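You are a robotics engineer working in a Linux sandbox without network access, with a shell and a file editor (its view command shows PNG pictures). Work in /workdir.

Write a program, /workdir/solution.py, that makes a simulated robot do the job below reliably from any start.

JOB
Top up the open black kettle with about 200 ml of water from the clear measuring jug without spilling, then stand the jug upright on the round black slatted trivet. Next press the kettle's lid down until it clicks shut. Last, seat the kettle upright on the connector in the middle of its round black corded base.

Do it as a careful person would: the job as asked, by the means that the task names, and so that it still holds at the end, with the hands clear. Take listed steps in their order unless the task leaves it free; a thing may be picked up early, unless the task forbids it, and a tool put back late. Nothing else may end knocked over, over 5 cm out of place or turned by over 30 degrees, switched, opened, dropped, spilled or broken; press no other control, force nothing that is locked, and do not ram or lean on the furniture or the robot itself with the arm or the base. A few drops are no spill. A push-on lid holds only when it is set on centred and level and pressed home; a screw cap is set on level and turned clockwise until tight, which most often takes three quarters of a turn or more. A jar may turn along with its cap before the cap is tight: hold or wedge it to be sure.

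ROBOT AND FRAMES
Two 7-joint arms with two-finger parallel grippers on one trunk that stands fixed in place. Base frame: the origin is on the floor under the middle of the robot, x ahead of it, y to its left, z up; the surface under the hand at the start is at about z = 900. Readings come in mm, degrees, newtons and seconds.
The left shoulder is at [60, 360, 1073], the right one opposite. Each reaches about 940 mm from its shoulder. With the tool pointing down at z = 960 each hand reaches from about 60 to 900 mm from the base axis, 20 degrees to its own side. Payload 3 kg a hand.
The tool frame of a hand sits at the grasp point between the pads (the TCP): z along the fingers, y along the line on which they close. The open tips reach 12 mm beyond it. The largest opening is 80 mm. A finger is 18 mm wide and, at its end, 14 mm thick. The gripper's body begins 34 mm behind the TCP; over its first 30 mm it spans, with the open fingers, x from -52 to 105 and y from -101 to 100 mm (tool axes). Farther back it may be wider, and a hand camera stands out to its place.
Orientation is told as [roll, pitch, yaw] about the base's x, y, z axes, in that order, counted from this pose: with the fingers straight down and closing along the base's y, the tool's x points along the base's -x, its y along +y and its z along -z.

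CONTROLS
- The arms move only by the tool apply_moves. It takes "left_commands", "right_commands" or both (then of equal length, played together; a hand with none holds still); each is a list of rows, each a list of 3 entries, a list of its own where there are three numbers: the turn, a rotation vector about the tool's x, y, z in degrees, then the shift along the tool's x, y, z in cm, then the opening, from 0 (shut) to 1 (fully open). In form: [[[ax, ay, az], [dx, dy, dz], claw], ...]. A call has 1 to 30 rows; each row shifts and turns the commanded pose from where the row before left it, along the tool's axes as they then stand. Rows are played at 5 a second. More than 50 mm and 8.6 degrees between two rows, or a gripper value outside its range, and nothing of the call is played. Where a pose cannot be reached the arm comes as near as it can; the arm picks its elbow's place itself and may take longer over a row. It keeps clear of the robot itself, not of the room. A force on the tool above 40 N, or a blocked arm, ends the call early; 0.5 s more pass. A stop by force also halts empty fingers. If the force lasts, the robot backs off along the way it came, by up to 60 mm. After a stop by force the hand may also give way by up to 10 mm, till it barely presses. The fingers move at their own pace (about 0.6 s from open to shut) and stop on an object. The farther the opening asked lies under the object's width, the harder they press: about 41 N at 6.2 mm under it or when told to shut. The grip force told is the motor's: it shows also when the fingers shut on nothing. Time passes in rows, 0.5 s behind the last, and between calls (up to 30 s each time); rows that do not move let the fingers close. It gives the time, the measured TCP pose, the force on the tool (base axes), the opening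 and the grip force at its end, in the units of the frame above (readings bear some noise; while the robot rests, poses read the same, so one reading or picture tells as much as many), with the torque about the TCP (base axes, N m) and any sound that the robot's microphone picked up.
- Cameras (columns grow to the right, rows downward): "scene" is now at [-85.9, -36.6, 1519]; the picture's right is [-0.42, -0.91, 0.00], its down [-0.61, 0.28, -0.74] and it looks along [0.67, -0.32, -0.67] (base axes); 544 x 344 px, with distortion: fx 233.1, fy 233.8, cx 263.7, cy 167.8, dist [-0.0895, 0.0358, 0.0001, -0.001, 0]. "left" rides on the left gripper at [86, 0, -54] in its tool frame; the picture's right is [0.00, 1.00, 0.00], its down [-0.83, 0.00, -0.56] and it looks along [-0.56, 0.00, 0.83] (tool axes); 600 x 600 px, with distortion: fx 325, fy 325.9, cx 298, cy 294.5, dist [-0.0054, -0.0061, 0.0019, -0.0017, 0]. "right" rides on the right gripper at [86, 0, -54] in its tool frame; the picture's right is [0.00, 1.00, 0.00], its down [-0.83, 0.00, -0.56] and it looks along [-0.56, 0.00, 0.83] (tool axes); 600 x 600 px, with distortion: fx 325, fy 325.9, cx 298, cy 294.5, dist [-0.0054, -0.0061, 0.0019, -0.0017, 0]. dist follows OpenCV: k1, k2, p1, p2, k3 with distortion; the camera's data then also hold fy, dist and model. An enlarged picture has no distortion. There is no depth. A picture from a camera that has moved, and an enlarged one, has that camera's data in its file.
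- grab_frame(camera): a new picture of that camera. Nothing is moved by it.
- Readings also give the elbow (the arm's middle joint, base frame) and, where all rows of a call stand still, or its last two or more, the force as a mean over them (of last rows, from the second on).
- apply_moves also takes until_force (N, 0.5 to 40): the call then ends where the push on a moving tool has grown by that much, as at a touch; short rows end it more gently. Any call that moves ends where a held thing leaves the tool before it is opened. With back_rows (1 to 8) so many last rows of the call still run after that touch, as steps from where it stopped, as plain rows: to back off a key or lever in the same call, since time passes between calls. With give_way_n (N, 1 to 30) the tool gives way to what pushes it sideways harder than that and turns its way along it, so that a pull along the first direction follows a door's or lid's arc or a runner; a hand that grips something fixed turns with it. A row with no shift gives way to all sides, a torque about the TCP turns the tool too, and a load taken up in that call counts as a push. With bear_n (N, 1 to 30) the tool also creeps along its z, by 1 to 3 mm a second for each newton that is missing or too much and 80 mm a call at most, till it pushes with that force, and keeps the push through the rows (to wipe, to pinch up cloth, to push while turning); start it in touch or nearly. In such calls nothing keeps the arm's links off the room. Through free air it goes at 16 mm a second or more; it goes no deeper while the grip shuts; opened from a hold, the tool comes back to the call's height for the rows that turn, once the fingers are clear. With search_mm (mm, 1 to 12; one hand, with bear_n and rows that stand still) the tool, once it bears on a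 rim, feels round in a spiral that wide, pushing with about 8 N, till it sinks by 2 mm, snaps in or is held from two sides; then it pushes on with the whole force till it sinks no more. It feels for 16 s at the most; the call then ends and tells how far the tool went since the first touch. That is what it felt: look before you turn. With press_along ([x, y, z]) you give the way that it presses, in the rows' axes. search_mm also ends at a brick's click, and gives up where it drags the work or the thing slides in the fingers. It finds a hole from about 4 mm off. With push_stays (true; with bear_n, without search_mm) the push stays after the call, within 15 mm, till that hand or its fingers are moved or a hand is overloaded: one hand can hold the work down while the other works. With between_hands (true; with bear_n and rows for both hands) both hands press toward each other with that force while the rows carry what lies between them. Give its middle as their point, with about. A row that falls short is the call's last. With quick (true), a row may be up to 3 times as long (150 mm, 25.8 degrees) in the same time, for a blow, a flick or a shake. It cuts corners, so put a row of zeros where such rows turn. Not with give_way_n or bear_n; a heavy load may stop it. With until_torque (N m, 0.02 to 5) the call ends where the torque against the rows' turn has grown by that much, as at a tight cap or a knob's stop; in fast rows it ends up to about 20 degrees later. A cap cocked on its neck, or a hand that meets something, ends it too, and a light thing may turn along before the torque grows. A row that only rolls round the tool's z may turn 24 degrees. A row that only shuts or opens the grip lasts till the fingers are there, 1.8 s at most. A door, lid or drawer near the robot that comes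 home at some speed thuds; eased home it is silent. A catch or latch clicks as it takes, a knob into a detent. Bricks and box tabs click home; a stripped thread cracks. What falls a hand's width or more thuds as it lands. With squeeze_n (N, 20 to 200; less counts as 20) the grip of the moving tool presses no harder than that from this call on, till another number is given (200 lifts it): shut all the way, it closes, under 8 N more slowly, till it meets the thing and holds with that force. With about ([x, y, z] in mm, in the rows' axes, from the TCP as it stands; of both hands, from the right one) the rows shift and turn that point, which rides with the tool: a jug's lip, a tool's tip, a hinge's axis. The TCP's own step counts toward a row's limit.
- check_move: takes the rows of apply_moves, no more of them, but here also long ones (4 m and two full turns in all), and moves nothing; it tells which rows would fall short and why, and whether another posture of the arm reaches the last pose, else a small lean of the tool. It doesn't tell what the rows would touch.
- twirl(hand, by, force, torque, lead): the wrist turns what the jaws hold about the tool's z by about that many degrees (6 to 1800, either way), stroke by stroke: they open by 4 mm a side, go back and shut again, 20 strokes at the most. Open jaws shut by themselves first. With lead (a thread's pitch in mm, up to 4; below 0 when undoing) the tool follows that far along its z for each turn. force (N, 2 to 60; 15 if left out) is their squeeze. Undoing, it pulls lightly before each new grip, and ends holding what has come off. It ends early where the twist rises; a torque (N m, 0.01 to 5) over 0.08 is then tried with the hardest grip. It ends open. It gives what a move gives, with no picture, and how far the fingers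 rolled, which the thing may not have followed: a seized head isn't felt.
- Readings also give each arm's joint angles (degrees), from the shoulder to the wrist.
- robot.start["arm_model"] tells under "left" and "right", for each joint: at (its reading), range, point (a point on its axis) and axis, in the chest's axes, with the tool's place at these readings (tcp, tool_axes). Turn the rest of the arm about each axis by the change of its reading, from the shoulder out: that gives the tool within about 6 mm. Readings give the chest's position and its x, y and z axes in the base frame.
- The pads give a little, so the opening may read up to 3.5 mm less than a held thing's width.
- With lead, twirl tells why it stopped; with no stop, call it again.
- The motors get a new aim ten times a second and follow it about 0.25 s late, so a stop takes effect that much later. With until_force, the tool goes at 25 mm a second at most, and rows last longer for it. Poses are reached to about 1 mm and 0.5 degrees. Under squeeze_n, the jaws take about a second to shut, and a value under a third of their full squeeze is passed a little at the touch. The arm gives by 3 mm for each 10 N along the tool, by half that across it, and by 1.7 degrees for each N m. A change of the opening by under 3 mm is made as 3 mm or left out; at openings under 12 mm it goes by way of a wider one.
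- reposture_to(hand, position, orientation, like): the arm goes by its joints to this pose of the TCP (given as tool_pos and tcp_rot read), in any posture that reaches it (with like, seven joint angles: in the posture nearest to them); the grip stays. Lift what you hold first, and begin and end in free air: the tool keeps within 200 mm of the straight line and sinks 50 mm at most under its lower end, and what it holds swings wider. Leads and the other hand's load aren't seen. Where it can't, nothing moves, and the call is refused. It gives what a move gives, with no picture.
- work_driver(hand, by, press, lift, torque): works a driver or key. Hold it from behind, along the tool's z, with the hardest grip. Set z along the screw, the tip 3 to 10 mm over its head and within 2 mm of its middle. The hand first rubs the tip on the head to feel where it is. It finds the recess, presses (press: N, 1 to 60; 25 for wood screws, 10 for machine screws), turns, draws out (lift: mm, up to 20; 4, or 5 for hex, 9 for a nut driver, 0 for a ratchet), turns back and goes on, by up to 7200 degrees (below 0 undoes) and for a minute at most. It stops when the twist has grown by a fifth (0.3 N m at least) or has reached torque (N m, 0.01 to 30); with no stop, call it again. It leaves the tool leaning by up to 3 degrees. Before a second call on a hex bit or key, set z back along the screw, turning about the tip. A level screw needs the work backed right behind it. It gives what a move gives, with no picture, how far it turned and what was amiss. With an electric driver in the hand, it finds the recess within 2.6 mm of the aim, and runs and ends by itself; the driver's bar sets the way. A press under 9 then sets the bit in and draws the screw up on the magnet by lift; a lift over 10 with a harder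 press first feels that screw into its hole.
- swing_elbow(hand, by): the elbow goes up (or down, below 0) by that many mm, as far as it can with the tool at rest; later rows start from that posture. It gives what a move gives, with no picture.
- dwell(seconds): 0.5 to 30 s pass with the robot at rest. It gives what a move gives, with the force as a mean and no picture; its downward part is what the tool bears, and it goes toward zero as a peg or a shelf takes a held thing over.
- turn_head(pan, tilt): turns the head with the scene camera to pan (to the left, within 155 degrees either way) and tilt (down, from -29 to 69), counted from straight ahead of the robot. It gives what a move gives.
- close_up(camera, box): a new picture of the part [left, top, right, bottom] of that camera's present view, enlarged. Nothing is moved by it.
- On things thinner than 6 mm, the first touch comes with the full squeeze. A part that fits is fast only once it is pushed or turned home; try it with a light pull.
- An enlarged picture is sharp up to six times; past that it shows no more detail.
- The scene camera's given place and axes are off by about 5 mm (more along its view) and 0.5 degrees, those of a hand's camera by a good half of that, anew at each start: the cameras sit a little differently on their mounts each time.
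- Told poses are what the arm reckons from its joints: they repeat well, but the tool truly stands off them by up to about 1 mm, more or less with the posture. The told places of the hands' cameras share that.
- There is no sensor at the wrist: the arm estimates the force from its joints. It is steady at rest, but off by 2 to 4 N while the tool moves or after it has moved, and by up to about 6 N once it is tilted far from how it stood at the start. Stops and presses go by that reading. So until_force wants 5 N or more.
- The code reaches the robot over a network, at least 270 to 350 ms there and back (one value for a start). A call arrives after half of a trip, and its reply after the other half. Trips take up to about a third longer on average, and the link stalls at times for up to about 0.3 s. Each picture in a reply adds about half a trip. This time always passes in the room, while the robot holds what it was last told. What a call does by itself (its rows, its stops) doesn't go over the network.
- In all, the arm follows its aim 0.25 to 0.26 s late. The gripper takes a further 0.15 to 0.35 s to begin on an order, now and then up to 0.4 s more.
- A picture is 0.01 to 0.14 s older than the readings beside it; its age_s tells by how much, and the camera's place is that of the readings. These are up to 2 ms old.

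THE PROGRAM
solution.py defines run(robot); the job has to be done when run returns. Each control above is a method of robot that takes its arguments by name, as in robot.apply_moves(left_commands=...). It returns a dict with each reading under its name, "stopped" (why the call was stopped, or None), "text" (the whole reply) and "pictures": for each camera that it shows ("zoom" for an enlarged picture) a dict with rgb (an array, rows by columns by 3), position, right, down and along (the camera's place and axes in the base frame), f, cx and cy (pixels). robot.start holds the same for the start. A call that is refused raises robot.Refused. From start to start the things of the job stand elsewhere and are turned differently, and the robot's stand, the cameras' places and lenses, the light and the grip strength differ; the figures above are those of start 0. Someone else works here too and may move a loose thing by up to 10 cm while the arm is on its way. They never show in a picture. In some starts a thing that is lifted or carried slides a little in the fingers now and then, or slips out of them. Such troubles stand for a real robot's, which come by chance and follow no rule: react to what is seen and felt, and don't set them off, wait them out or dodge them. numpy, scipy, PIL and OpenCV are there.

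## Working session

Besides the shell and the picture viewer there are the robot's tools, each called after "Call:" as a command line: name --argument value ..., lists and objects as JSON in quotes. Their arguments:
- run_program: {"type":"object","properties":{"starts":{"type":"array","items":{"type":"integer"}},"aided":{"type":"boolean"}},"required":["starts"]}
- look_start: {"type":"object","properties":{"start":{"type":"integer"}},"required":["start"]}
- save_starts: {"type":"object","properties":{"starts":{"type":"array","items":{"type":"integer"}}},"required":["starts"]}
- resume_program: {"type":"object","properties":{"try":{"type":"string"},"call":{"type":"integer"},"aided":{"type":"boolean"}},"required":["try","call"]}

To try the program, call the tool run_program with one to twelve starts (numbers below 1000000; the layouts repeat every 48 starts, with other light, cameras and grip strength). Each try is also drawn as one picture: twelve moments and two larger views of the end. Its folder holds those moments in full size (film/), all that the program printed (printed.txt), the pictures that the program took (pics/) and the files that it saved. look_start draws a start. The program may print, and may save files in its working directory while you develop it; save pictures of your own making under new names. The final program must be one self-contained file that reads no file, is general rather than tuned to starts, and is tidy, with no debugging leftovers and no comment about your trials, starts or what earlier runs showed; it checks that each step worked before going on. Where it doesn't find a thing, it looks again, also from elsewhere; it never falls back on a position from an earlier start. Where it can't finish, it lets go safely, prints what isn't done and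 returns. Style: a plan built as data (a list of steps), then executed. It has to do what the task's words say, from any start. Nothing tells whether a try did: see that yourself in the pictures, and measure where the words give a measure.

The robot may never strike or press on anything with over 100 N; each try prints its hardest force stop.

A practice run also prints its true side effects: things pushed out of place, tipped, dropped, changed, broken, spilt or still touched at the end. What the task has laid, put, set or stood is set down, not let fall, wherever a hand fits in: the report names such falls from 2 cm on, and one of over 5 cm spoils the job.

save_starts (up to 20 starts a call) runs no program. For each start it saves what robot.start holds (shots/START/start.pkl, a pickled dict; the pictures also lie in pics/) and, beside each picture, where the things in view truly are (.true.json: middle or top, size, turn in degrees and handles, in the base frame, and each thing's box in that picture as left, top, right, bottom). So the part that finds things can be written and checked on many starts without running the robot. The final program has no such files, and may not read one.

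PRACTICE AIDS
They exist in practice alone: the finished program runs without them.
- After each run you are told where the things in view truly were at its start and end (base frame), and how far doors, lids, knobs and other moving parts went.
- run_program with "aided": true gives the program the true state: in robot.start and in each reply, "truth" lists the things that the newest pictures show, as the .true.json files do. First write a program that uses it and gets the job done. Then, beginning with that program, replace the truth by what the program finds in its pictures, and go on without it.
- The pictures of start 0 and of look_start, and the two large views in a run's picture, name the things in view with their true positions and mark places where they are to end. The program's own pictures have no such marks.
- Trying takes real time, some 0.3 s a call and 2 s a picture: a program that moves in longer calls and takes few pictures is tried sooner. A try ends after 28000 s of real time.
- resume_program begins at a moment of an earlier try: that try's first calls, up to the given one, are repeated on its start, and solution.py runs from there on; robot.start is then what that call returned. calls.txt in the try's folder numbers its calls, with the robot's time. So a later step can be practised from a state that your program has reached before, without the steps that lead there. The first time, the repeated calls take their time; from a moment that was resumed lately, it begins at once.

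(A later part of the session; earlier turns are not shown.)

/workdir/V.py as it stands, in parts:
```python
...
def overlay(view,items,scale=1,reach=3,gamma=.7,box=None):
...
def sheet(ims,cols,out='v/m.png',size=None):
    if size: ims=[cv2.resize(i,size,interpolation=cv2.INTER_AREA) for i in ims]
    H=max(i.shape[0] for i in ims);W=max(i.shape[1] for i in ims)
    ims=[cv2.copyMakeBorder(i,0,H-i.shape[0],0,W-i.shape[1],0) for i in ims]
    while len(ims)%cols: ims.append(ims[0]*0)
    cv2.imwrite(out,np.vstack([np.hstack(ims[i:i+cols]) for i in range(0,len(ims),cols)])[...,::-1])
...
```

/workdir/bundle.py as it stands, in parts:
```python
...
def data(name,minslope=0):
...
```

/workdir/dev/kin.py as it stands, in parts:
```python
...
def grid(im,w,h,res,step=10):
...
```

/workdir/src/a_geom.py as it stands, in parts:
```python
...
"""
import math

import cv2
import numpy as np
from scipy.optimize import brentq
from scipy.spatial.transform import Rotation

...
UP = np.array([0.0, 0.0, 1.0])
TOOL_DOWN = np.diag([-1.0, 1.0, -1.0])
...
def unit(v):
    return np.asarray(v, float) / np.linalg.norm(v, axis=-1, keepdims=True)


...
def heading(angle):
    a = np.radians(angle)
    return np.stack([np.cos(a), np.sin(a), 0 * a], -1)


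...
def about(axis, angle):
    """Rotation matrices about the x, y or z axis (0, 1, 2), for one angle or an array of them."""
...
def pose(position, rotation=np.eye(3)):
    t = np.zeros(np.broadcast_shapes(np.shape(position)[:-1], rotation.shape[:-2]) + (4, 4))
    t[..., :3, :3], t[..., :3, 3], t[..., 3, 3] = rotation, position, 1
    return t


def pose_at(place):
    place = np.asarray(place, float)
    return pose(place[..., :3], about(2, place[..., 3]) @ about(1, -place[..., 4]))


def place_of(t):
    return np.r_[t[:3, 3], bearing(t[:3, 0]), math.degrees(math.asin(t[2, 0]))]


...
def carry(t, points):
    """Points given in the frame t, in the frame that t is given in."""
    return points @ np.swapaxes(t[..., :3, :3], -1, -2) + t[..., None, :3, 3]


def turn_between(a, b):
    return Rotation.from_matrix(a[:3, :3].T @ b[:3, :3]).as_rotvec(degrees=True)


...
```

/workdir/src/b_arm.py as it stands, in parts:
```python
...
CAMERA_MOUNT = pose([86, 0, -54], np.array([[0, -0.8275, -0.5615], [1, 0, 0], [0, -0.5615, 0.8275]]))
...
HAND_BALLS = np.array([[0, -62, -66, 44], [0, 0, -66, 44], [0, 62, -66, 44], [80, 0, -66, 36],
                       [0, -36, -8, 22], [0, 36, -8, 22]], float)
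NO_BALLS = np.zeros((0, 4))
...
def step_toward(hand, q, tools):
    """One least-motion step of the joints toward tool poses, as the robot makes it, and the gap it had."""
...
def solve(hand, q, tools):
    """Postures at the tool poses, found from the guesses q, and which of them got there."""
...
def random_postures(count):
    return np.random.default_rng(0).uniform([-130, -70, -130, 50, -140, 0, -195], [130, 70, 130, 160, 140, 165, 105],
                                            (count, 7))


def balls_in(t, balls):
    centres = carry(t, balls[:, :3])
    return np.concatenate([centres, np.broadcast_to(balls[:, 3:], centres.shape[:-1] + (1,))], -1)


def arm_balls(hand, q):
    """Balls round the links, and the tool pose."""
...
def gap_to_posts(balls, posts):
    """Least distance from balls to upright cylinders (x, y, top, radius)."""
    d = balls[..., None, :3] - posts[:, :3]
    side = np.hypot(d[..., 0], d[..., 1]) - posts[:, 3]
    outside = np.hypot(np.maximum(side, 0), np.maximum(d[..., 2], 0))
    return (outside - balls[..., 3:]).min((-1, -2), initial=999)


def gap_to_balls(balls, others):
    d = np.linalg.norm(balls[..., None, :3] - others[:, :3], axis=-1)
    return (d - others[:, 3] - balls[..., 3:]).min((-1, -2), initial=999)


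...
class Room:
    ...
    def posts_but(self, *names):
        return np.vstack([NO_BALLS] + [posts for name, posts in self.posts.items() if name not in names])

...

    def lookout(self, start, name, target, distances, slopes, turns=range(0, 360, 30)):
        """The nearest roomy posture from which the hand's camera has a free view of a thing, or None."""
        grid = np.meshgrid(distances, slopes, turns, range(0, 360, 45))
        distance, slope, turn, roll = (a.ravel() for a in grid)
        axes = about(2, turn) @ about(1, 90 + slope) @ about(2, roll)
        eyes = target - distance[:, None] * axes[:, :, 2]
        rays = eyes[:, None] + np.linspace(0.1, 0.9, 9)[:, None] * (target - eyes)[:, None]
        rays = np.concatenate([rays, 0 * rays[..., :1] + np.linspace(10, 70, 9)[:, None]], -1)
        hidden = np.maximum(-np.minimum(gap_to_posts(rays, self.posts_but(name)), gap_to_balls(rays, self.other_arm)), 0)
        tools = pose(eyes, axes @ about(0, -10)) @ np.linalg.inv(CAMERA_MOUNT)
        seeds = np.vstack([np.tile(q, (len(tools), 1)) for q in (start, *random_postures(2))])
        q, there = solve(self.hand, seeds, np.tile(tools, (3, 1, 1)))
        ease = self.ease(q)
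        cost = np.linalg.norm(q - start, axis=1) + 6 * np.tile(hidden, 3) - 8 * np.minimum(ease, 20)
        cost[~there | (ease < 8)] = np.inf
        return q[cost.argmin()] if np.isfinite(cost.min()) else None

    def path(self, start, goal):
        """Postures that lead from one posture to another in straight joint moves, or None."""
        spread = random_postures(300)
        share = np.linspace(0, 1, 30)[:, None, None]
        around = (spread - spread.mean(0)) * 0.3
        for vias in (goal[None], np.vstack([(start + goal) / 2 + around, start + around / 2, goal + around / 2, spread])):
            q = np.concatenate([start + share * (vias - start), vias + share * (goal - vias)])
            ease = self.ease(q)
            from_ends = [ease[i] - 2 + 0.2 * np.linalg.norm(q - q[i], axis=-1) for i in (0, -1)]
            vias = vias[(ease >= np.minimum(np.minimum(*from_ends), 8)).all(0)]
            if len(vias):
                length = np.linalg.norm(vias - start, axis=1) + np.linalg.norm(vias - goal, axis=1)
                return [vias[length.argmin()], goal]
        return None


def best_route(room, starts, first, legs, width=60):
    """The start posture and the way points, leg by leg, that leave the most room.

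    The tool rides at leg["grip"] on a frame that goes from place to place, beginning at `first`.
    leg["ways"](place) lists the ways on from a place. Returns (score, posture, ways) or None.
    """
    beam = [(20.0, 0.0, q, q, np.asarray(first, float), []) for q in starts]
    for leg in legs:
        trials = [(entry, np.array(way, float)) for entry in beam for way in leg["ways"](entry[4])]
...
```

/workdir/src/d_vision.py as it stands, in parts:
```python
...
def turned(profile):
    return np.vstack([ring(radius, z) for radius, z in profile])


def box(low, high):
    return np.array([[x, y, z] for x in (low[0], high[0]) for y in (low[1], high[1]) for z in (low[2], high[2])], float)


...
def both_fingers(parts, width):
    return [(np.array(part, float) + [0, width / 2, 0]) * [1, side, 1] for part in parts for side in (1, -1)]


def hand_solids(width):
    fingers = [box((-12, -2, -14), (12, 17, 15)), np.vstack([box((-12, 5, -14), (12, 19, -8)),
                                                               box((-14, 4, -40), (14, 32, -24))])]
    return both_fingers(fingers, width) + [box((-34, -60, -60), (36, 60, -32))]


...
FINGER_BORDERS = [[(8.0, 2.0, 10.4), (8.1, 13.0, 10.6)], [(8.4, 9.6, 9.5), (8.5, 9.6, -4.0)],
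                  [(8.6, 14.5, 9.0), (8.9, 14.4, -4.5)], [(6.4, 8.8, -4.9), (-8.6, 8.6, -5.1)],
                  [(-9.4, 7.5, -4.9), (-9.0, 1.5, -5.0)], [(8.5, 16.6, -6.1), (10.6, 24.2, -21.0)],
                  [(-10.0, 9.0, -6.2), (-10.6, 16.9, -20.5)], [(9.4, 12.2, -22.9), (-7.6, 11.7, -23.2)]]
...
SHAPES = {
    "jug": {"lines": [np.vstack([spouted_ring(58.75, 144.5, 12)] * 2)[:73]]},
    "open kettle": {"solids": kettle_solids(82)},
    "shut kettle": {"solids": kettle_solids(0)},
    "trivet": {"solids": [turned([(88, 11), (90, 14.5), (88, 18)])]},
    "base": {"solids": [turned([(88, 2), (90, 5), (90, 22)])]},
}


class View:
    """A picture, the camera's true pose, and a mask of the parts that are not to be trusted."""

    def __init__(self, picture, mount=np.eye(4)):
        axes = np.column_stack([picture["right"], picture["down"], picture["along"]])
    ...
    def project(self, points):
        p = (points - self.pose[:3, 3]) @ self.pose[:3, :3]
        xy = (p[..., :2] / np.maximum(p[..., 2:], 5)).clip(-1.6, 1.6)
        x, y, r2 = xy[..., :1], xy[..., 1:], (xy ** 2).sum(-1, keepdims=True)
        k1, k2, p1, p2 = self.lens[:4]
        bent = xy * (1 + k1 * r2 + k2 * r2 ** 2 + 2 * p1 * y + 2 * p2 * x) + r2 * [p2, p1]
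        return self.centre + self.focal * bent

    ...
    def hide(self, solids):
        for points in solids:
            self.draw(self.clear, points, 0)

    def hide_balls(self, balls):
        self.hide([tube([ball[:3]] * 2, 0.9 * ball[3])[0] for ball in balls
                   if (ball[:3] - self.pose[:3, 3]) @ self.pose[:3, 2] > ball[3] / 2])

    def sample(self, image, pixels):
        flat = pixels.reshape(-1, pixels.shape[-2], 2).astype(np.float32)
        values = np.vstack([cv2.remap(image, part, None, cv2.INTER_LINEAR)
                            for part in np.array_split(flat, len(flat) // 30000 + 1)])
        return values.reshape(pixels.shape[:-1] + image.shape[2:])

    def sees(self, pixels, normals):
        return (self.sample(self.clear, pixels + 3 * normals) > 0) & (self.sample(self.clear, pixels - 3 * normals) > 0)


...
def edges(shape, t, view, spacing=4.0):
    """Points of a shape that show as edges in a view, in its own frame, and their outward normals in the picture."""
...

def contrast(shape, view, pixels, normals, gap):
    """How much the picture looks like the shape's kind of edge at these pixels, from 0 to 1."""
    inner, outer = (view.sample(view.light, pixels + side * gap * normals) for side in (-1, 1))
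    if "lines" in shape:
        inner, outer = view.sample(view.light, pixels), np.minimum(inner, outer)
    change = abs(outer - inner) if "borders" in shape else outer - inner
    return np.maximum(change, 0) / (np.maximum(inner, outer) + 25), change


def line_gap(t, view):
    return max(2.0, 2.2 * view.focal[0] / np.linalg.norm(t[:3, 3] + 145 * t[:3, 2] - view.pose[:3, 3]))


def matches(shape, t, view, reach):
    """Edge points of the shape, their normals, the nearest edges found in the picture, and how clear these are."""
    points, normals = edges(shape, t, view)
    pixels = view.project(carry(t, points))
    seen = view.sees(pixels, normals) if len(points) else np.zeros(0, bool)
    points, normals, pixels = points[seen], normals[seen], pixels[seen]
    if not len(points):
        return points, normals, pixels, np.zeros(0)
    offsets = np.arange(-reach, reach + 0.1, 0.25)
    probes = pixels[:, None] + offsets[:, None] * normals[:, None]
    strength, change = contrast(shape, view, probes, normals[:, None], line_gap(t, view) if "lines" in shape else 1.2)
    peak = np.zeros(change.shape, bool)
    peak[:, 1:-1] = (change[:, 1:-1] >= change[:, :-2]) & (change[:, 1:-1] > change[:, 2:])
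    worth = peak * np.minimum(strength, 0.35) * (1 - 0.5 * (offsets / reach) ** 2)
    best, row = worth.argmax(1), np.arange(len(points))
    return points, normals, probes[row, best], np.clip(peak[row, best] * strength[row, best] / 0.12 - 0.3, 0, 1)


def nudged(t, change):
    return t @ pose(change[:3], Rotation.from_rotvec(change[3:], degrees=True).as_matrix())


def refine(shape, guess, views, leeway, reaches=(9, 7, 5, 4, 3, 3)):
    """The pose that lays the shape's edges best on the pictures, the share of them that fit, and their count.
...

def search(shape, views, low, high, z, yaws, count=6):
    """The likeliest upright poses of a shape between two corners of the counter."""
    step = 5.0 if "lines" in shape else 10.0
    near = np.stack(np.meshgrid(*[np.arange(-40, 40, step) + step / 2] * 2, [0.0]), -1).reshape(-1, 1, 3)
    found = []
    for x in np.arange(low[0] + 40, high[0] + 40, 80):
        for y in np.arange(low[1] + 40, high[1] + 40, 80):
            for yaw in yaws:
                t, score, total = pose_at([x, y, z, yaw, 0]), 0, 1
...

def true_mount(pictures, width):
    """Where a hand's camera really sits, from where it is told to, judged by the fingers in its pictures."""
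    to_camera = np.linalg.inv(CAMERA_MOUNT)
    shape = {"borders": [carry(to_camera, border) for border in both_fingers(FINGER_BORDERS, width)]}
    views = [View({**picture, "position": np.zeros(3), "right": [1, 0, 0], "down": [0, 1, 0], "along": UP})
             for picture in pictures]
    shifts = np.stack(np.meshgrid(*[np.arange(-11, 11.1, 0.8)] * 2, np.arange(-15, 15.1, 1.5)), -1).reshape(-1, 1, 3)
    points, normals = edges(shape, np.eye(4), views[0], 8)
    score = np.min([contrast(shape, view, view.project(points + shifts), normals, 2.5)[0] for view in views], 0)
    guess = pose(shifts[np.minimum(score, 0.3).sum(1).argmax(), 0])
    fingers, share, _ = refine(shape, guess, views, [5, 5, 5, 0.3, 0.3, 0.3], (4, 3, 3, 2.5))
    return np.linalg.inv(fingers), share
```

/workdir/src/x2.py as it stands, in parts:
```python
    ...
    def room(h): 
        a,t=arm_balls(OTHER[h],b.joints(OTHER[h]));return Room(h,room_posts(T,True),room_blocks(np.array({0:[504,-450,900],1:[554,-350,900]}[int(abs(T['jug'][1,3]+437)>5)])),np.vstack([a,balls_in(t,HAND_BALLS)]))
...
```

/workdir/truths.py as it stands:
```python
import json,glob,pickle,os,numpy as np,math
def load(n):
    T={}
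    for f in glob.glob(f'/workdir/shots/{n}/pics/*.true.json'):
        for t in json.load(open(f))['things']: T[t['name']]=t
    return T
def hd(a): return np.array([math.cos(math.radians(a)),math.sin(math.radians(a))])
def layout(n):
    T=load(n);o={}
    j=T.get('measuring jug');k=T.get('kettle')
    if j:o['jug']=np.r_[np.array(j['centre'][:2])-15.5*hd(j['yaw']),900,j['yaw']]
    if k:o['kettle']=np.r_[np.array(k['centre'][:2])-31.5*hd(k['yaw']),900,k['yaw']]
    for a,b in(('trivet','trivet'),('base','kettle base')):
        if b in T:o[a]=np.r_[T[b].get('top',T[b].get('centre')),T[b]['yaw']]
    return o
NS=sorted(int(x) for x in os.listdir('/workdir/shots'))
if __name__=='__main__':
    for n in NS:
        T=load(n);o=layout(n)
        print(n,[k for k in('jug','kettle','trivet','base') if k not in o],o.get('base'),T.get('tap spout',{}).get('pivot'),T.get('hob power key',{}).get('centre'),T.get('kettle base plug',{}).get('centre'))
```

View /workdir/v/m.png

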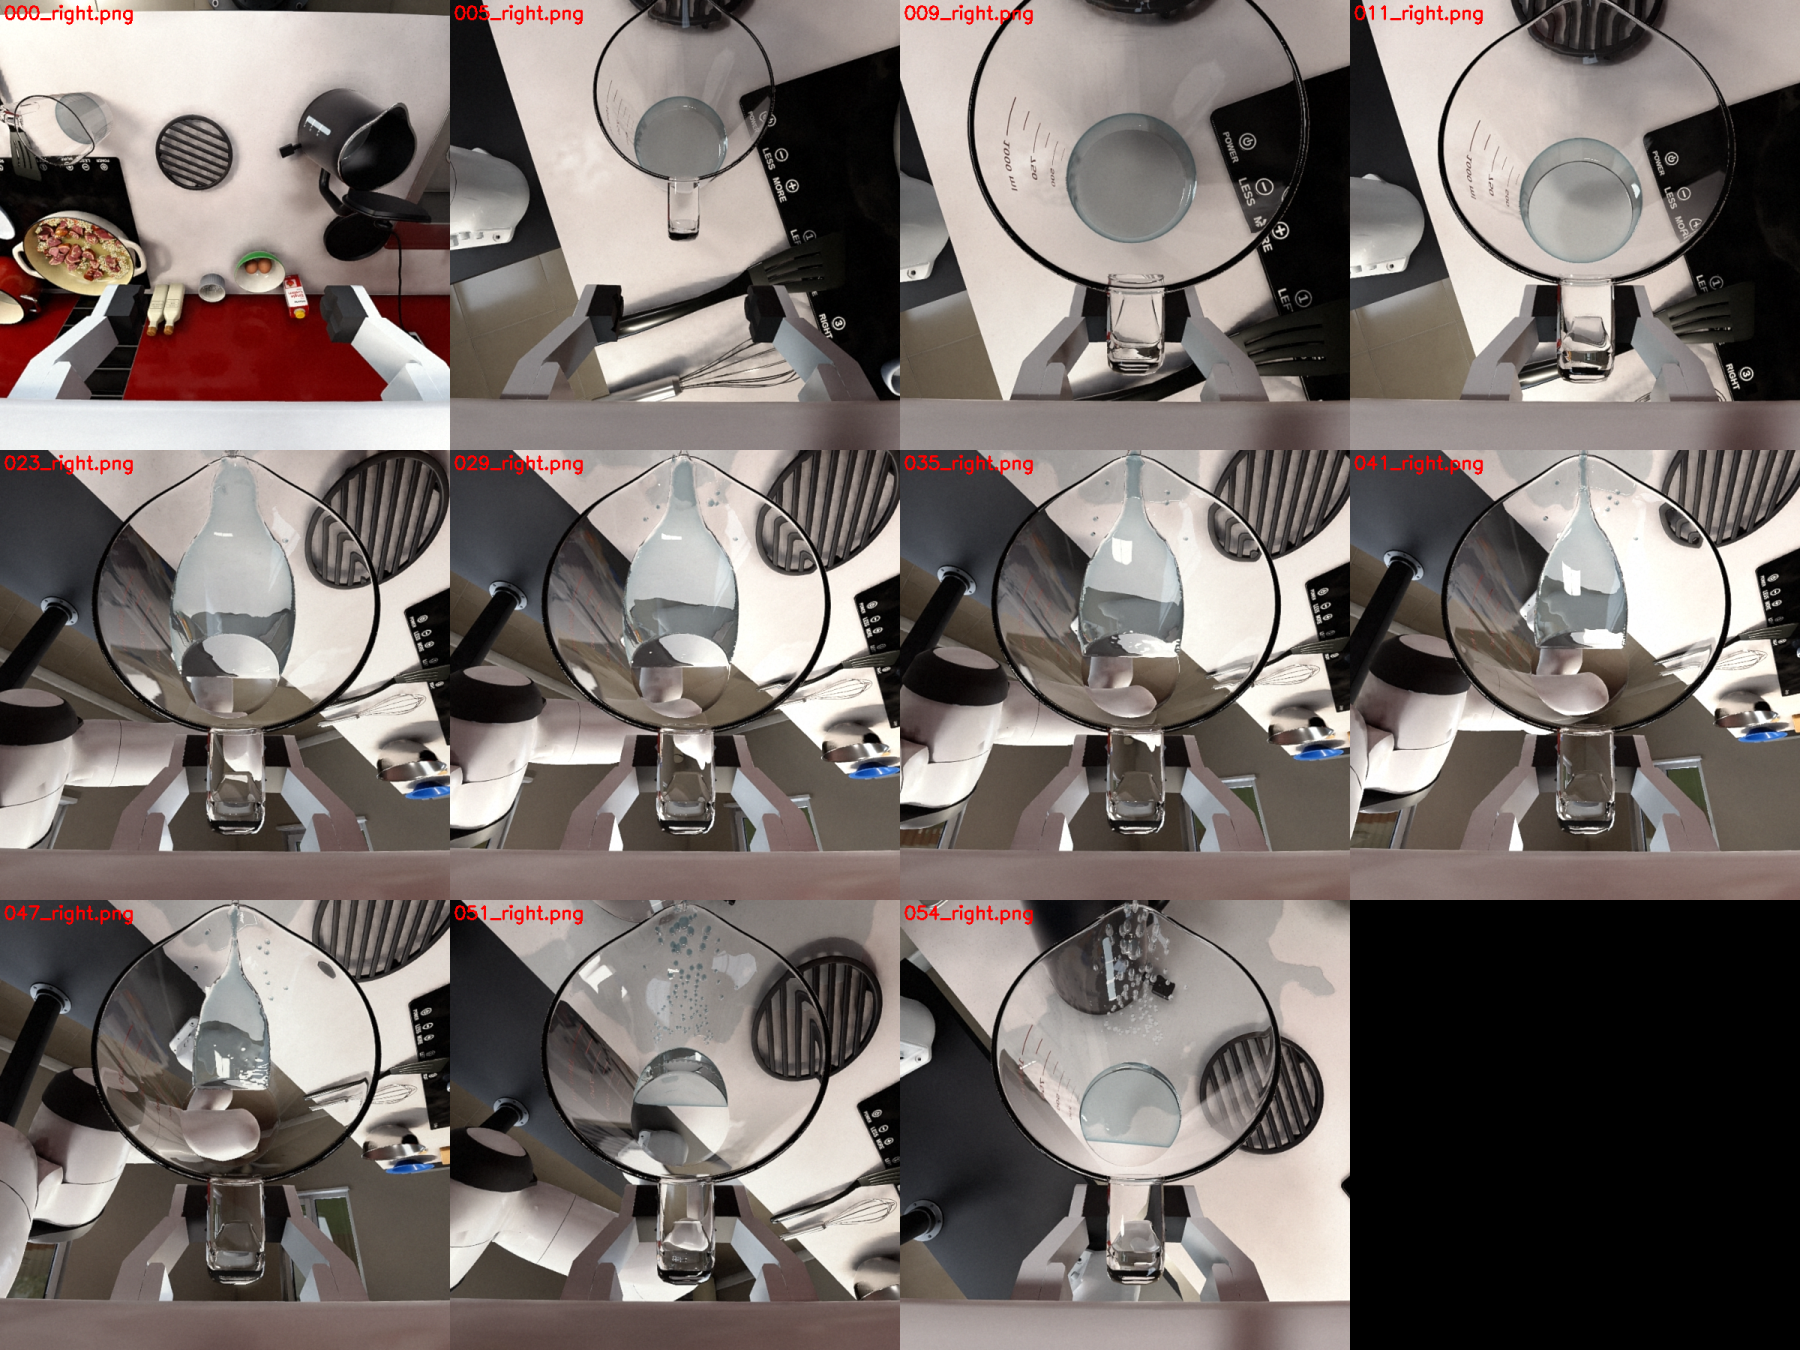

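```bash
cd /workdir; python3 - <<'E'
s=open('src/d_vision.py').read()
# shapes
s=s.replace('''    "base": {"solids": [turned([(88, 2), (90, 5), (90, 22)])]},
}
''','''    "base": {"solids": [turned([(88, 2), (90, 5), (90, 22)])]},
    "hob": {"solids": [box((0, -580, 2), (470, 0, 4))]},
}


def shape_in(t, shape):
    return {kind: [carry(t, part) for part in parts] for kind, parts in shape.items()}
''')
s=s.replace('''    fingers = [box((-12, -2, -14), (12, 17, 15)), np.vstack([box((-12, 5, -14), (12, 19, -8)),
                                                               box((-14, 4, -40), (14, 32, -24))])]
    return both_fingers(fingers, width) + [box((-34, -60, -60), (36, 60, -32))]
''','''    fingers = [box((-10, -1, -10), (10, 16, 12.5)),
               np.vstack([box((-11, 5, -14), (10, 18, -6)), box((-13, 4, -40), (13, 30, -24))])]
    return both_fingers(fingers, width) + [box((-34, -60, -60), (24, 60, -34))]
''')
i=s.index('def contrast(');j=s.index('def nudged')
s=s[:i]+'''def contrast(shape, view, pixels, normals, gap):
    """How much the picture looks like the shape's kind of edge at these pixels, from 0 to 1, and in grey levels."""
    inner, outer = (view.sample(view.light, pixels + side * gap * normals) for side in (-1, 1))
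    if "lines" in shape:
        outer = np.minimum(inner, outer)
        inner = sum(view.sample(view.light, pixels + side * gap * normals) for side in (-0.3, 0, 0.3)) / 3
    change = abs(outer - inner) if "borders" in shape else outer - inner
    return np.maximum(change, 0) / (np.maximum(inner, outer) + 25), change


def pixels_per_mm(view, points):
    return view.focal[0] / np.median(np.linalg.norm(points - view.pose[:3, 3], axis=-1))


def matches(shape, t, view, reach):
    """Edge points of the shape, their normals, the nearest edges found in the picture, and how clear these are."""
    points, normals = edges(shape, t, view)
    pixels = view.project(carry(t, points))
    seen = view.sees(pixels, normals) if len(points) else np.zeros(0, bool)
    points, normals, pixels = points[seen], normals[seen], pixels[seen]
    if not len(points):
        return points, normals, pixels, np.zeros(0)
    offsets = np.arange(-reach, reach + 0.1, 0.25)
    probes = pixels[:, None] + offsets[:, None] * normals[:, None]
    gap = max(2.2, 2.6 * pixels_per_mm(view, carry(t, points))) if "lines" in shape else 1.2
    strength, change = contrast(shape, view, probes, normals[:, None], gap)
    peak = np.zeros(change.shape, bool)
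    peak[:, 1:-1] = (change[:, 1:-1] >= change[:, :-2]) & (change[:, 1:-1] > change[:, 2:])
    worth = peak * np.minimum(strength, 0.35) * (1 - 0.5 * (offsets / reach) ** 2)
    best, row = worth.argmax(1), np.arange(len(points))
    return points, normals, probes[row, best], np.clip(peak[row, best] * strength[row, best] / 0.12 - 0.3, 0, 1)


'''+s[j:]
s=s.replace('''def nudged(t, change):
    return t @ pose(change[:3], Rotation.from_rotvec(change[3:], degrees=True).as_matrix())''','''def nudged(t, change):
    return t @ pose(change[..., :3], Rotation.from_rotvec(change[..., 3:], degrees=True).as_matrix())''')
i=s.index('def search(');j=s.index('def true_mount')
s=s[:i]+'''def grid(*axes):
    return np.stack(np.meshgrid(*axes), -1).reshape(-1, len(axes)).astype(float)


def likeness(shape, t, nearby, views):
    """A rough score for each of many poses near t."""
    score, total = np.zeros(len(nearby)), 10
    for view in views:
        points, normals = edges(shape, t, view, 8)
        if len(points):
            scale = pixels_per_mm(view, carry(t, points))
            pixels = view.project(carry(nearby, points))
            if "lines" in shape:
                gap = max(2.4, 2.6 * scale)
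                strength = np.max([contrast(shape, view, pixels + side * gap * normals, normals, gap)[0]
                                   for side in (-0.6, 0, 0.6)], 0).clip(0, 0.25)
            else:
                strength = contrast(shape, view, pixels, normals, np.clip(6 * scale, 4, 12))[0].clip(0, 0.6)
            seen = view.sees(pixels, normals)
            score, total = score + (strength * seen).sum(1), total + (0.25 + 0.75 * seen).sum(1)
    return score / total


def search(shape, views, low, high, z, yaws):
    """Fits (pose, share, count) of an upright shape between two corners of the counter, the likeliest first."""
    step = 5 if "lines" in shape else 10
    near = pose(grid(*[np.arange(-40, 40, step) + step / 2] * 2, [0]))
    found = []
    for x, y, yaw in grid(np.arange(low[0], high[0], 80) + 40, np.arange(low[1], high[1], 80) + 40, yaws):
        t = pose_at([x, y, z, yaw, 0])
        score = likeness(shape, t, near @ t, views)
        found.append((score.max(), near[score.argmax()] @ t))
    chosen = []
    for _, t in sorted(found, key=lambda f: -f[0]):
        if len(chosen) < 8 and all(math.dist(t[:2, 3], c[:2, 3]) > 25 or abs(turn_between(t, c)[2]) > 25 for c in chosen):
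            chosen.append(t)
    fits = [settle(shape, t, views, len(yaws) > 1) for t in chosen]
    return sorted(fits, key=lambda fit: -fit[1] * fit[2] / (fit[2] + 30))


def settle(shape, guess, views, turning):
    """The best upright fit close to a guess."""
    if turning:
        nearby = nudged(guess, grid([-3, 0, 3], [-3, 0, 3], [0], [0], [0], np.arange(-12, 13, 3)))
        guess = nearby[likeness(shape, guess, nearby, views).argmax()]
    return refine(shape, guess, views, [20, 20, 0, 0, 0, 20 * turning])


def in_hand(shape, grip, tool, views):
    """The fit of a held thing, which may have swivelled and slid between the pads."""
    to_tool = np.linalg.inv(grip)
    shape = shape_in(to_tool, shape)
    slides = np.arange(-12, 13, 2)
    nearby = nudged(tool, grid(slides, [0], slides, [0], np.arange(-21, 22, 1.5), [0]))
    guess = nearby[likeness(shape, tool, nearby, views).argmax()]
    t, share, count = refine(shape, guess, views, [5, 2, 5, 3, 6, 3], (12, 9, 7, 5, 4, 3))
    return t @ to_tool, share, count


def is_slatted(t, views):
    """Whether a dark disc has stripes across it."""
    across = np.arange(-46, 46.1, 2)
    points = carry(t, grid(across, across, [18]))
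    stripes = []
    for view in views:
        pixels = view.project(points)
        if view.sample(view.clear, pixels).mean() > 0.9:
            patch = view.sample(view.light, pixels).reshape(len(across), -1)
            stripes.append(abs(patch - cv2.GaussianBlur(patch, (0, 0), 4)).mean() / np.median(view.light))
    return max(stripes, default=0)


def jug_bore(z):
    return 47.5 + 0.069 * z


def water_in(jug, view):
    """The volume in the upright jug, from the level at which the water's edge shows best, and how well it does."""
    levels = np.arange(6, 90, 0.25)
    around = heading(np.arange(0, 360, 3))
    depth = levels[:, None] - jug_bore(levels)[:, None] * (around @ jug[2, :3]) / jug[2, 2]
    pixels = view.project(carry(jug, (jug_bore(depth) + 1)[..., None] * around + depth[..., None] * UP))
    normals = unit(pixels - pixels.mean(1, keepdims=True))
    inner, outer = (np.log(view.sample(view.rgb, pixels + side * 1.5 * normals) + 10) for side in (-1, 1))
    darker = outer - inner
    score = (darker[..., 0].clip(0, 0.25) + 2 * (darker[..., 0] - darker[..., 2]).clip(-0.05, 0.08)).mean(1)
    level = levels[score.argmax()]
    return math.pi * (level - 3.5) * jug_bore((level + 3.5) / 2) ** 2 / 1000, score.max()


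'''+s[j:]
s=s.replace('''    to_camera = np.linalg.inv(CAMERA_MOUNT)
    shape = {"borders": [carry(to_camera, border) for border in both_fingers(FINGER_BORDERS, width)]}
''','''    shape = shape_in(np.linalg.inv(CAMERA_MOUNT), {"borders": both_fingers(FINGER_BORDERS, width)})
''').replace("shifts = np.stack(np.meshgrid(*[np.arange(-11, 11.1, 0.8)] * 2, np.arange(-15, 15.1, 1.5)), -1).reshape(-1, 1, 3)","shifts = grid(*[np.arange(-11, 11.1, 0.8)] * 2, np.arange(-15, 15.1, 1.5))[:, None]")
open('src/d_vision.py','w').write(s)
E
cat > tv1.py <<'E'
from V import *
ims=[]
for n in(0,3):
    a=pickle.load(open(f'runs/013_start{n}/data.pkl','rb'));o=layout(n);views=[];o['hob']=np.array({0:[504,-450,900,0],3:[454,-400,900,0]}[n])
    for k,h in(('r','right'),('l','left')):
        m,_=true_mount([a[k],a['start'][h]],80);v=View(a[k],m);v.hide([carry(a[k]['tool'],s) for s in hand_solids(80)]);views.append(v)
    items=[]
    for name,sh,yaws,vs,lo,hi in(('hob','hob',[0],views,(380,-520),(740,-170)),('kettle','open kettle',range(0,360,20),views,(180,-200),(700,330)),('trivet','trivet',[0],views,(200,-500),(1100,550)),('base','base',[0],views,(200,-500),(1100,550)),('jug','jug',range(0,360,20),views,(150,-600),(650,50))):
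        t=time.time();rs=search(SHAPES[sh],vs,lo,hi,900,yaws)
        print(n,name,'%.1f'%(time.time()-t))
        for (T,share,cnt) in rs[:4]: print('    ',place_of(T)[[0,1,3]]-o[name][[0,1,3]],'%.2f'%share,cnt,'%.3f'%is_slatted(T,vs))
        items.append((SHAPES[sh],rs[0][0]))
    print([water_in(rs[0][0],v) for v in views])
    ims+=[overlay(v,items,1.2) for v in views]
sheet(ims,2)
E
python3 tv1.py
```

```text
0 hob 0.2
     [-2.9 -1.8  0. ] 0.80 158 0.136
     [104.9  -5.8   0. ] 0.46 141 0.068
     [-2.9 87.9  0. ] 0.42 201 0.012
     [222.3  -6.7  -0. ] 0.45 122 0.128
0 kettle 4.7
     [-1.8 -0.7  0.1] 0.88 337 0.035
     [ -1.6  -0.2 137.5] 0.52 230 0.036
     [-2.1 -2.5 90.5] 0.50 288 0.033
     [-11.5  -7.    7.4] 0.47 336 0.045
0 trivet 0.3
     [-2.   1.2 91. ] 0.86 91 0.174
     [ 25.4 492.1  91. ] 0.85 86 0.004
     [ 27.2 504.2  91. ] 0.56 87 0.004
     [-407.8  359.5   91. ] 0.47 167 0.021
0 base 0.3
     [ -3.3  -3.8 -18. ] 0.88 89 0.004
     [ -3.2  -3.9 -18. ] 0.85 89 0.004
     [ -37.  -497.5  -18. ] 0.67 95 0.177
     [-447.6 -120.4  -18. ] 0.38 171 0.045
0 jug 4.0
     [-0.4 -0.7  0.4] 0.92 71 0.063
     [ -0.3  -0.3 273.7] 0.80 71 0.065
     [ -0.3  -0.3 279.3] 0.79 71 0.069
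     [ -0.3  -0.2 158.7] 0.72 72 0.055
[(np.float64(239.85510712010014), np.float32(0.2583677)), (np.float64(65.28528719337726), np.float32(0.06019585))]
3 hob 0.2
     [-2.1 -0.4 -0. ] 0.84 198 0.103
     [92.  -0.3 -0. ] 0.62 174 0.071
     [215.5  -0.5  -0. ] 0.55 164 0.127
     [ -2.2 -47.5  -0. ] 0.54 173 0.127
3 kettle 4.8
     [1.1 0.1 0. ] 0.91 293 0.080
     [ 1.2  0.6 58.3] 0.66 240 0.091
     [  1.3   0.4 -51.7] 0.43 343 0.087
     [  1.3   0.5 -68.6] 0.42 353 0.082
3 trivet 0.3
     [   0.9   -0.1 -177. ] 0.99 128 0.312
     [ 164.9  492.  -177. ] 0.77 97 0.010
     [-240.4  304.7 -177. ] 0.52 158 0.073
     [-206.8  273.7 -177. ] 0.48 153 0.072
3 base 0.3
     [   1.4   -0.  -140. ] 0.99 98 0.010
     [-169.6 -496.8 -140. ] 0.72 127 0.316
     [ 200.2 -748.2 -140. ] 0.54 68 0.037
     [-378.8 -221.7 -140. ] 0.40 157 0.073
3 jug 4.2
     [-0.5  0.9 -0.6] 0.97 137 0.115
     [-0.4  0.9 -0.5] 0.97 137 0.115
     [ -0.2   0.8 -89.4] 0.80 135 0.114
     [  -0.1    0.8 -120. ] 0.79 136 0.120
[(np.float64(269.38449244625633), np.float32(0.3358914)), (np.float64(289.2386443866239), np.float32(0.30237144))]
```

```bash
cd /workdir; python3 - <<'E'
s=open('src/a_geom.py').read()
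s=s.replace("import math\n","import math\nfrom collections import namedtuple\n")
s=s.replace('''def turn_between''','''def grid(*axes):
    return np.stack(np.meshgrid(*axes), -1).reshape(-1, len(axes)).astype(float)


def turn_between''')
open('src/a_geom.py','w').write(s)
s=open('src/d_vision.py').read()
s=s.replace('''def grid(*axes):
    return np.stack(np.meshgrid(*axes), -1).reshape(-1, len(axes)).astype(float)


''','')
s=s.replace('''def is_slatted(t, views):
    """Whether a dark disc has stripes across it."""''','''def stripes_on(t, views):
    """How strongly a dark disc is striped."""''')
open('src/d_vision.py','w').write(s)
s=open('src/b_arm.py').read()
i=s.index('def best_route')
s=s[:i]+'''# On a leg the tool rides at `grip` on a frame, for which ways(place) lists the ways on from a place.
Leg = namedtuple("Leg", "ways grip held touching load price")
Route = namedtuple("Route", "ease cost trail place ways")


def best_route(room, starts, first, legs, least=0, width=30):
    """The start posture and the way points, leg by leg, that leave the most room, or None."""
    beam = [Route(20.0, 0.0, q[None], first, []) for q in starts]
    for leg in legs:
        trials = [(route, np.vstack([route.place, *way])) for route in beam for way in leg.ways(route.place)]
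        if not trials:
            return None
        ease, q = np.array([r.ease for r, _ in trials]), np.array([r.trail[-1] for r, _ in trials])
        points = np.array([way for _, way in trials])
        cost = np.array([r.cost for r, _ in trials]) + leg.price(points[:, -1])
        alive, trail = np.arange(len(trials)), []
        for start, span in zip(points.swapaxes(0, 1), np.diff(points, axis=1).swapaxes(0, 1)):
            steps = np.ceil(np.maximum(np.linalg.norm(span[:, :3], axis=1) / 45, abs(span[:, 3:]).max(1) / 9))
            for i in range(1, int(steps.max()) + 1):
                go = alive[steps[alive] >= i]
                if not len(go):
                    break
                tools = pose_at(start[go] + span[go] * (i / steps[go])[:, None]) @ leg.grip
                reached = step_toward(room.hand, q[go], tools)[0]
                reached, gap = step_toward(room.hand, reached, tools)
                jump = abs(reached - q[go]).max(1)
                here = room.ease(reached, leg.touching, leg.held, leg.load)
                ease[go] = np.minimum.reduce([ease[go], here, 40 - gap, 45 - jump])
                cost[go] += jump / 150
                q[go] = reached
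                trail.append(q.copy())
                alive = alive[ease[alive] > least]
        trail = np.reshape(trail, (-1, *q.shape))
        beam = [Route(ease[i], cost[i], np.vstack([trials[i][0].trail, trail[:, i]]), points[i, -1],
                      trials[i][0].ways + [points[i, 1:]]) for i in alive[np.argsort((cost - ease)[alive])[:width]]]
    return beam[0] if beam else None


def swept_by(hand, postures, load=NO_BALLS):
    """Balls round all that an arm passes through."""
    arm, tool = arm_balls(hand, postures)
    balls = np.concatenate([arm, balls_in(tool, np.vstack([HAND_BALLS, load]))], -2).reshape(-1, 4)
    return balls[np.unique(np.round(balls / [60, 60, 60, 30]), axis=0, return_index=True)[1]]


'''
s=s.replace('''        grid = np.meshgrid(distances, slopes, turns, range(0, 360, 45))
        distance, slope, turn, roll = (a.ravel() for a in grid)
''','''        distance, slope, turn, roll = grid(distances, slopes, turns, range(0, 360, 45)).T
''')
i=s.index("        rays = eyes[:, None]");j=s.index("    def path(")
s=s[:i]+'''        tools = np.tile(pose(eyes, axes @ about(0, -10)) @ np.linalg.inv(CAMERA_MOUNT), (3, 1, 1))
        q, there = solve(self.hand, np.repeat([start, *random_postures(2)], len(eyes), 0), tools)
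        q, eyes = q[there], np.tile(eyes, (3, 1))[there]
        rays = eyes[:, None] + np.linspace(0.1, 0.9, 9)[:, None] * (target - eyes)[:, None]
        rays = np.concatenate([rays, 0 * rays[..., :1] + np.linspace(10, 70, 9)[:, None]], -1)
        hidden = np.maximum(-np.minimum(gap_to_posts(rays, self.posts_but(name)), gap_to_balls(rays, screen)), 0)
        ease = self.ease(q)
        cost = (np.linalg.norm(q - start, axis=1) + 3 * hidden - 8 * np.minimum(ease, 20)
                + 0.5 * np.linalg.norm(eyes - target, axis=1))
        return [q[i] for i in np.argsort(cost) if ease[i] > 8]

'''+s[j:]
s=s.replace('''    def lookout(self, start, name, target, distances, slopes, turns=range(0, 360, 30)):
        """The nearest roomy posture from which the hand's camera has a free view of a thing, or None."""''','''    def lookouts(self, start, name, target, distances, slopes, screen):
        """Roomy postures from which the camera sees a thing past the screening balls, the handiest first."""''').replace("grid(distances, slopes, turns, range(0, 360, 45))","grid(distances, slopes, range(0, 360, 30), range(0, 360, 45))")
s=s.replace('''    d = np.linalg.norm(balls[..., None, :3] - others[:, :3], axis=-1)
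    return (d - others[:, 3] - balls[..., 3:]).min((-1, -2), initial=999)''','''    d = cdist(balls.reshape(-1, 4)[:, :3], others[:, :3]) - others[:, 3]
    return (d.min(1, initial=999).reshape(balls.shape[:-1]) - balls[..., 3]).min(-1)''')
open('src/b_arm.py','w').write(s)
s=open('src/a_geom.py').read()
s=s.replace("from scipy.spatial.transform","from scipy.spatial.distance import cdist\nfrom scipy.spatial.transform")
open('src/a_geom.py','w').write(s)
E
cat > hobs.py <<'E'
from V import *
import json
H={}
for n in NS:
    s=pickle.load(open(f'shots/{n}/start.pkl','rb'));vs=[View(s['pictures'][c]) for c in('scene','right')]
    for h in('left','right'):
        b=swept_by(h,np.array(s[h+'_joint angles'])[None]);vs[0].hide_balls(b)
    t=pose(s['right_tool_pos'],Rotation.from_euler('xyz',s['right_tcp_rot'],degrees=True).as_matrix()@TOOL_DOWN);vs[1].hide([carry(t,x) for x in hand_solids(80)])
    r=search(SHAPES['hob'],vs,(380,-520),(740,-170),900,[0]);p=r[0][0][:2,3];H[n]=[float(round((p[0]-2)/50)*50+2),float(round(p[1]/50)*50),900]
    print(n,p.round(),'%.2f %.2f'%(r[0][1],r[1][1]),s['left_tool_pos'],s['right_tool_pos'],end=' | ' if n%2==0 else '\n')
json.dump(H,open('hobs.json','w'))
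E
python3 hobs.py
```

```text
0 [ 497. -449.] 0.65 0.51 [464.4, 141.5, 1384.3] [572.2, -368.8, 1331.6] | 1 [ 544. -348.] 0.70 0.50 [454.9, 367.0, 1404.7] [474.2, -101.5, 1368.7]
2 [ 503. -400.] 0.60 0.50 [467.4, 322.8, 1354.2] [452.0, -360.2, 1354.5] | 3 [ 453. -405.] 0.47 0.43 [559.1, 362.7, 1330.8] [498.4, -173.0, 1339.7]
4 [ 547. -408.] 0.58 0.46 [443.0, 197.7, 1415.5] [454.8, -168.7, 1391.2] | 5 [ 553. -393.] 0.65 0.49 [433.7, 218.0, 1372.8] [397.0, -103.5, 1387.8]
6 [ 453. -352.] 0.57 0.41 [391.7, 286.3, 1431.3] [573.3, -359.8, 1306.2] | 7 [ 550. -352.] 0.67 0.58 [452.7, 320.1, 1356.5] [333.6, -32.7, 1428.9]
8 [ 499. -388.] 0.59 0.53 [510.4, 282.5, 1374.0] [385.7, -138.9, 1411.4] | 9 [ 526. -405.] 0.52 0.43 [384.4, 144.6, 1418.6] [423.1, -237.4, 1435.7]
10 [ 552. -405.] 0.69 0.47 [424.0, 235.9, 1383.6] [439.4, -205.6, 1378.8] | 11 [ 499. -399.] 0.57 0.45 [486.3, 246.3, 1395.4] [454.1, -171.5, 1376.0]
12 [ 461. -404.] 0.48 0.42 [433.9, 217.2, 1418.1] [458.4, -157.6, 1374.9] | 13 [ 498. -402.] 0.68 0.52 [389.7, 129.5, 1424.7] [553.0, -256.8, 1346.1]
14 [ 549. -452.] 0.69 0.49 [407.1, 53.8, 1352.8] [406.7, -264.4, 1377.7] | 15 [ 549. -357.] 0.64 0.53 [548.6, 296.4, 1331.7] [397.9, -101.1, 1387.5]
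16 [ 546. -400.] 0.56 0.50 [323.1, 89.7, 1433.6] [383.5, -297.2, 1425.0] | 17 [ 499. -354.] 0.67 0.54 [483.3, 254.7, 1349.1] [474.9, -99.2, 1339.0]
18 [ 450. -403.] 0.68 0.46 [397.2, 104.5, 1400.3] [423.3, -237.3, 1398.7] | 20 [ 503. -353.] 0.60 0.49 [476.9, 357.5, 1354.6] [452.0, -359.6, 1355.5] | 21 [ 447. -354.] 0.59 0.42 [437.4, 208.9, 1423.0] [387.6, -135.5, 1420.4]
22 [ 500. -451.] 0.59 0.55 [439.6, 205.2, 1395.5] [482.8, -277.8, 1406.4] | 23 [ 502. -452.] 0.57 0.52 [451.8, 175.8, 1370.5] [421.8, -239.8, 1353.0]
24 [ 555. -404.] 0.65 0.46 [445.8, 191.3, 1347.3] [445.0, -193.0, 1381.7] | 25 [ 499. -346.] 0.60 0.57 [427.4, 229.4, 1430.0] [459.0, -157.7, 1357.2]
26 [ 549. -400.] 0.57 0.50 [448.0, 186.9, 1358.0] [465.4, -137.7, 1377.0] | 27 [ 547. -351.] 0.71 0.60 [493.3, 357.4, 1404.7] [330.4, -59.3, 1425.0]
28 [ 450. -351.] 0.50 0.45 [434.8, 283.9, 1365.5] [573.4, -360.2, 1306.4] | 29 [ 594. -394.] 0.67 0.56 [458.7, 233.7, 1371.4] [539.5, -185.8, 1342.4]
30 [ 499. -350.] 0.65 0.41 [484.9, 175.2, 1334.7] [509.1, -251.7, 1390.8] | 31 [ 499. -447.] 0.60 0.50 [394.8, 112.8, 1395.8] [434.9, -213.8, 1423.1]
32 [ 454. -348.] 0.67 0.47 [434.9, 215.5, 1400.4] [398.2, -102.5, 1411.0] | 33 [ 589. -355.] 0.62 0.59 [410.8, 431.2, 1388.2] [335.1, -18.8, 1405.2]
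34 [ 450. -401.] 0.58 0.47 [398.3, 100.1, 1385.3] [391.0, -286.8, 1344.2] | 35 [ 498. -400.] 0.47 0.42 [440.4, 203.7, 1409.8] [483.0, -241.5, 1367.0]
36 [ 449. -351.] 0.66 0.43 [440.7, 333.8, 1377.0] [573.4, -360.1, 1306.4] | 37 [ 655. -252.] 0.65 0.57 [486.4, 304.7, 1368.8] [478.4, -79.2, 1352.4]
38 [ 454. -399.] 0.61 0.52 [499.9, 253.1, 1387.3] [502.6, -122.8, 1339.6] | 39 [ 553. -347.] 0.62 0.52 [524.8, 338.4, 1377.7] [487.8, -180.9, 1380.0]
40 [ 548. -401.] 0.58 0.58 [502.4, 244.9, 1348.7] [494.8, -148.6, 1372.3] | 41 [ 503. -352.] 0.60 0.48 [462.0, 317.0, 1359.7] [470.8, -118.4, 1366.3]
42 [ 497. -448.] 0.71 0.50 [395.9, 107.9, 1393.6] [406.3, -265.0, 1417.1] | 43 [ 499. -400.] 0.70 0.56 [571.5, 395.6, 1332.4] [517.5, -115.2, 1345.4]
44 [ 453. -407.] 0.66 0.46 [465.5, 267.2, 1360.4] [321.8, -96.4, 1434.9] | 45 [ 499. -402.] 0.67 0.52 [546.9, 248.7, 1348.9] [385.8, -140.0, 1410.1]
46 [ 494. -452.] 0.65 0.47 [444.1, 196.0, 1397.3] [385.4, -141.6, 1419.0] | 47 [ 498. -353.] 0.58 0.47 [517.7, 181.7, 1344.1] [451.3, -177.8, 1380.0]
```

```bash
cd /workdir; ls dev runs/009_start24; grep -n -i -B1 -A12 "lid" dev/t*.py | head -90; cat runs/008_start24/printed.txt | cut -c1-220 | head -30
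```

```text
dev:
base.py
e1.py
e2.py
e3.py
e4.py
e5.py
e6.py
e7.py
e8.py
kin.py
lib.py

runs/009_start24:
calls.txt
film
film.png
pics
printed.txt
solution.py
repo right [450.1, -360.2, 1349.6] [9.8, -24.8, -6.8, 102.3, -2.8, 102.2, 3.1]
grip 0.0 29.3 [0.0, -0.7, -0.3]
like [ 15. -15.  24. 104.   6.  89.  32.]
repo left [414.2, 33.3, 1266.4] [15.8, -14.4, 23.0, 104.3, 5.4, 89.1, 32.0]
left at [414.9, 33.6, 1205.8] err [0.  0.3 0.2] [-0.1  0.  -0. ] q [16.1, -15.7, 23.2, 114.5, 6.1, 80.1, 31.4] F [-1.1, -2.0, 1.6] [0.15, -0.08, 0.14] w 0.0 29.7 t 6.2
    {'name': 'kettle lid', 'centre': [443.0, 29.0, 1156.0], 'handles': [[422.0, 32.0, 1176.0]], 'pivot': [435.0, 31.0, 1099.0], 'now': 81.8}
left at [432.2, 31.1, 1207.5] err [ 0.2 -0.3 -0.2] [-0.1  0.  -0. ] q [15.6, -12.9, 23.1, 111.6, 5.0, 80.3, 31.3] F [-2.1, 0.2, -0.3] [-0.1, -0.18, -0.02] w 0.0 29.4 t 7.5
    {'name': 'kettle lid', 'centre': [443.0, 29.0, 1156.0], 'handles': [[422.0, 32.0, 1176.0]], 'pivot': [435.0, 31.0, 1099.0], 'now': 81.8}
   | []
left at [449.4, 29.6, 1205.4] err [ 0.4 -0.   0. ] [-0.1 -0.1 -0. ] q [15.1, -10.2, 23.1, 109.3, 3.9, 80.0, 31.1] F [-1.2, 0.3, 0.3] [-0.06, -0.12, 0.05] w 0.0 28.8 t 8.6
    {'name': 'kettle lid', 'centre': [475.0, 26.0, 1141.0], 'handles': [[469.0, 27.0, 1169.0]], 'pivot': [435.0, 31.0, 1099.0], 'now': 46.2}
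   | []
left at [466.6, 27.5, 1200.6] err [ 0.1 -0.3  0. ] [-0.  -0.1 -0. ] q [14.7, -7.4, 23.0, 107.3, 2.9, 79.5, 31.0] F [-1.2, -0.9, 0.0] [0.19, -0.19, -0.06] w 0.0 29.6 t 9.8
    {'name': 'kettle lid', 'centre': [493.0, 24.0, 1099.0], 'handles': [[509.0, 23.0, 1122.0]], 'pivot': [435.0, 31.0, 1099.0], 'now': -0.0}
   | ['heard: click']
left at [483.1, 25.9, 1193.2] err [-0.6 -0.2 -0.3] [-0.1 -0.1 -0. ] q [14.4, -4.8, 22.9, 105.6, 1.8, 78.7, 30.9] F [-1.3, 0.5, -1.3] [-0.04, -0.15, 0.02] w 0.0 29.3 t 11.1
    {'name': 'kettle lid', 'centre': [493.0, 24.0, 1099.0], 'handles': [[509.0, 23.0, 1122.0]], 'pivot': [435.0, 31.0, 1099.0], 'now': -0.0}
   | []
left at [496.6, 25.0, 1182.3] err [0.2 0.3 0.2] [-0.  -0.1 -0. ] q [14.2, -2.6, 22.8, 104.9, 0.9, 77.4, 30.8] F [-2.1, 0.5, 1.5] [-0.01, -0.26, -0.01] w 0.0 29.1 t 12.3
    {'name': 'kettle lid', 'centre': [493.0, 24.0, 1099.0], 'handles': [[509.0, 23.0, 1122.0]], 'pivot': [435.0, 31.0, 1099.0], 'now': -0.0}
   | []
left at [510.9, 23.1, 1165.8] err [ 0.  -0.1  0.6] [-0.1 -0.1 -0. ] q [14.1, 0.0, 22.7, 104.6, -0.1, 75.5, 30.8] F [-1.5, 0.3, 1.2] [-0.09, -0.26, 0.1] w 0.0 29.5 t 13.7
    {'name': 'kettle lid', 'centre': [493.0, 24.0, 1099.0], 'handles': [[509.0, 23.0, 1122.0]], 'pivot': [435.0, 31.0, 1099.0], 'now': -0.0}
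   | []
left at [520.4, 22.6, 1150.8] err [-0.2  0.4  0.7] [-0.  -0.1 -0. ] q [14.0, 1.7, 22.5, 104.8, -0.7, 73.6, 30.7] F [-0.4, 0.3, 0.2] [0.02, -0.32, 0.05] w 0.0 29.3 t 14.9
    {'name': 'kettle lid', 'centre': [493.0, 24.0, 1099.0], 'handles': [[509.0, 23.0, 1122.0]], 'pivot': [435.0, 31.0, 1099.0], 'now': -0.0}
   | []
left at [525.1, 21.5, 1138.7] err [ 0.5 -0.2 -0.2] [-0.1 -0.1 -0. ] q [14.0, 2.7, 22.5, 105.3, -1.2, 72.1, 30.9] F [-1.6, 0.0, 2.4] [-0.01, -0.32, 0.09] w 0.0 29.8 t 16.1
    {'name': 'kettle lid', 'centre': [493.0, 24.0, 1099.0], 'handles': [[509.0, 23.0, 1122.0]], 'pivot': [435.0, 31.0, 1099.0], 'now': -0.0}
   | []grep: dev/t*.py: No such file or directory
```

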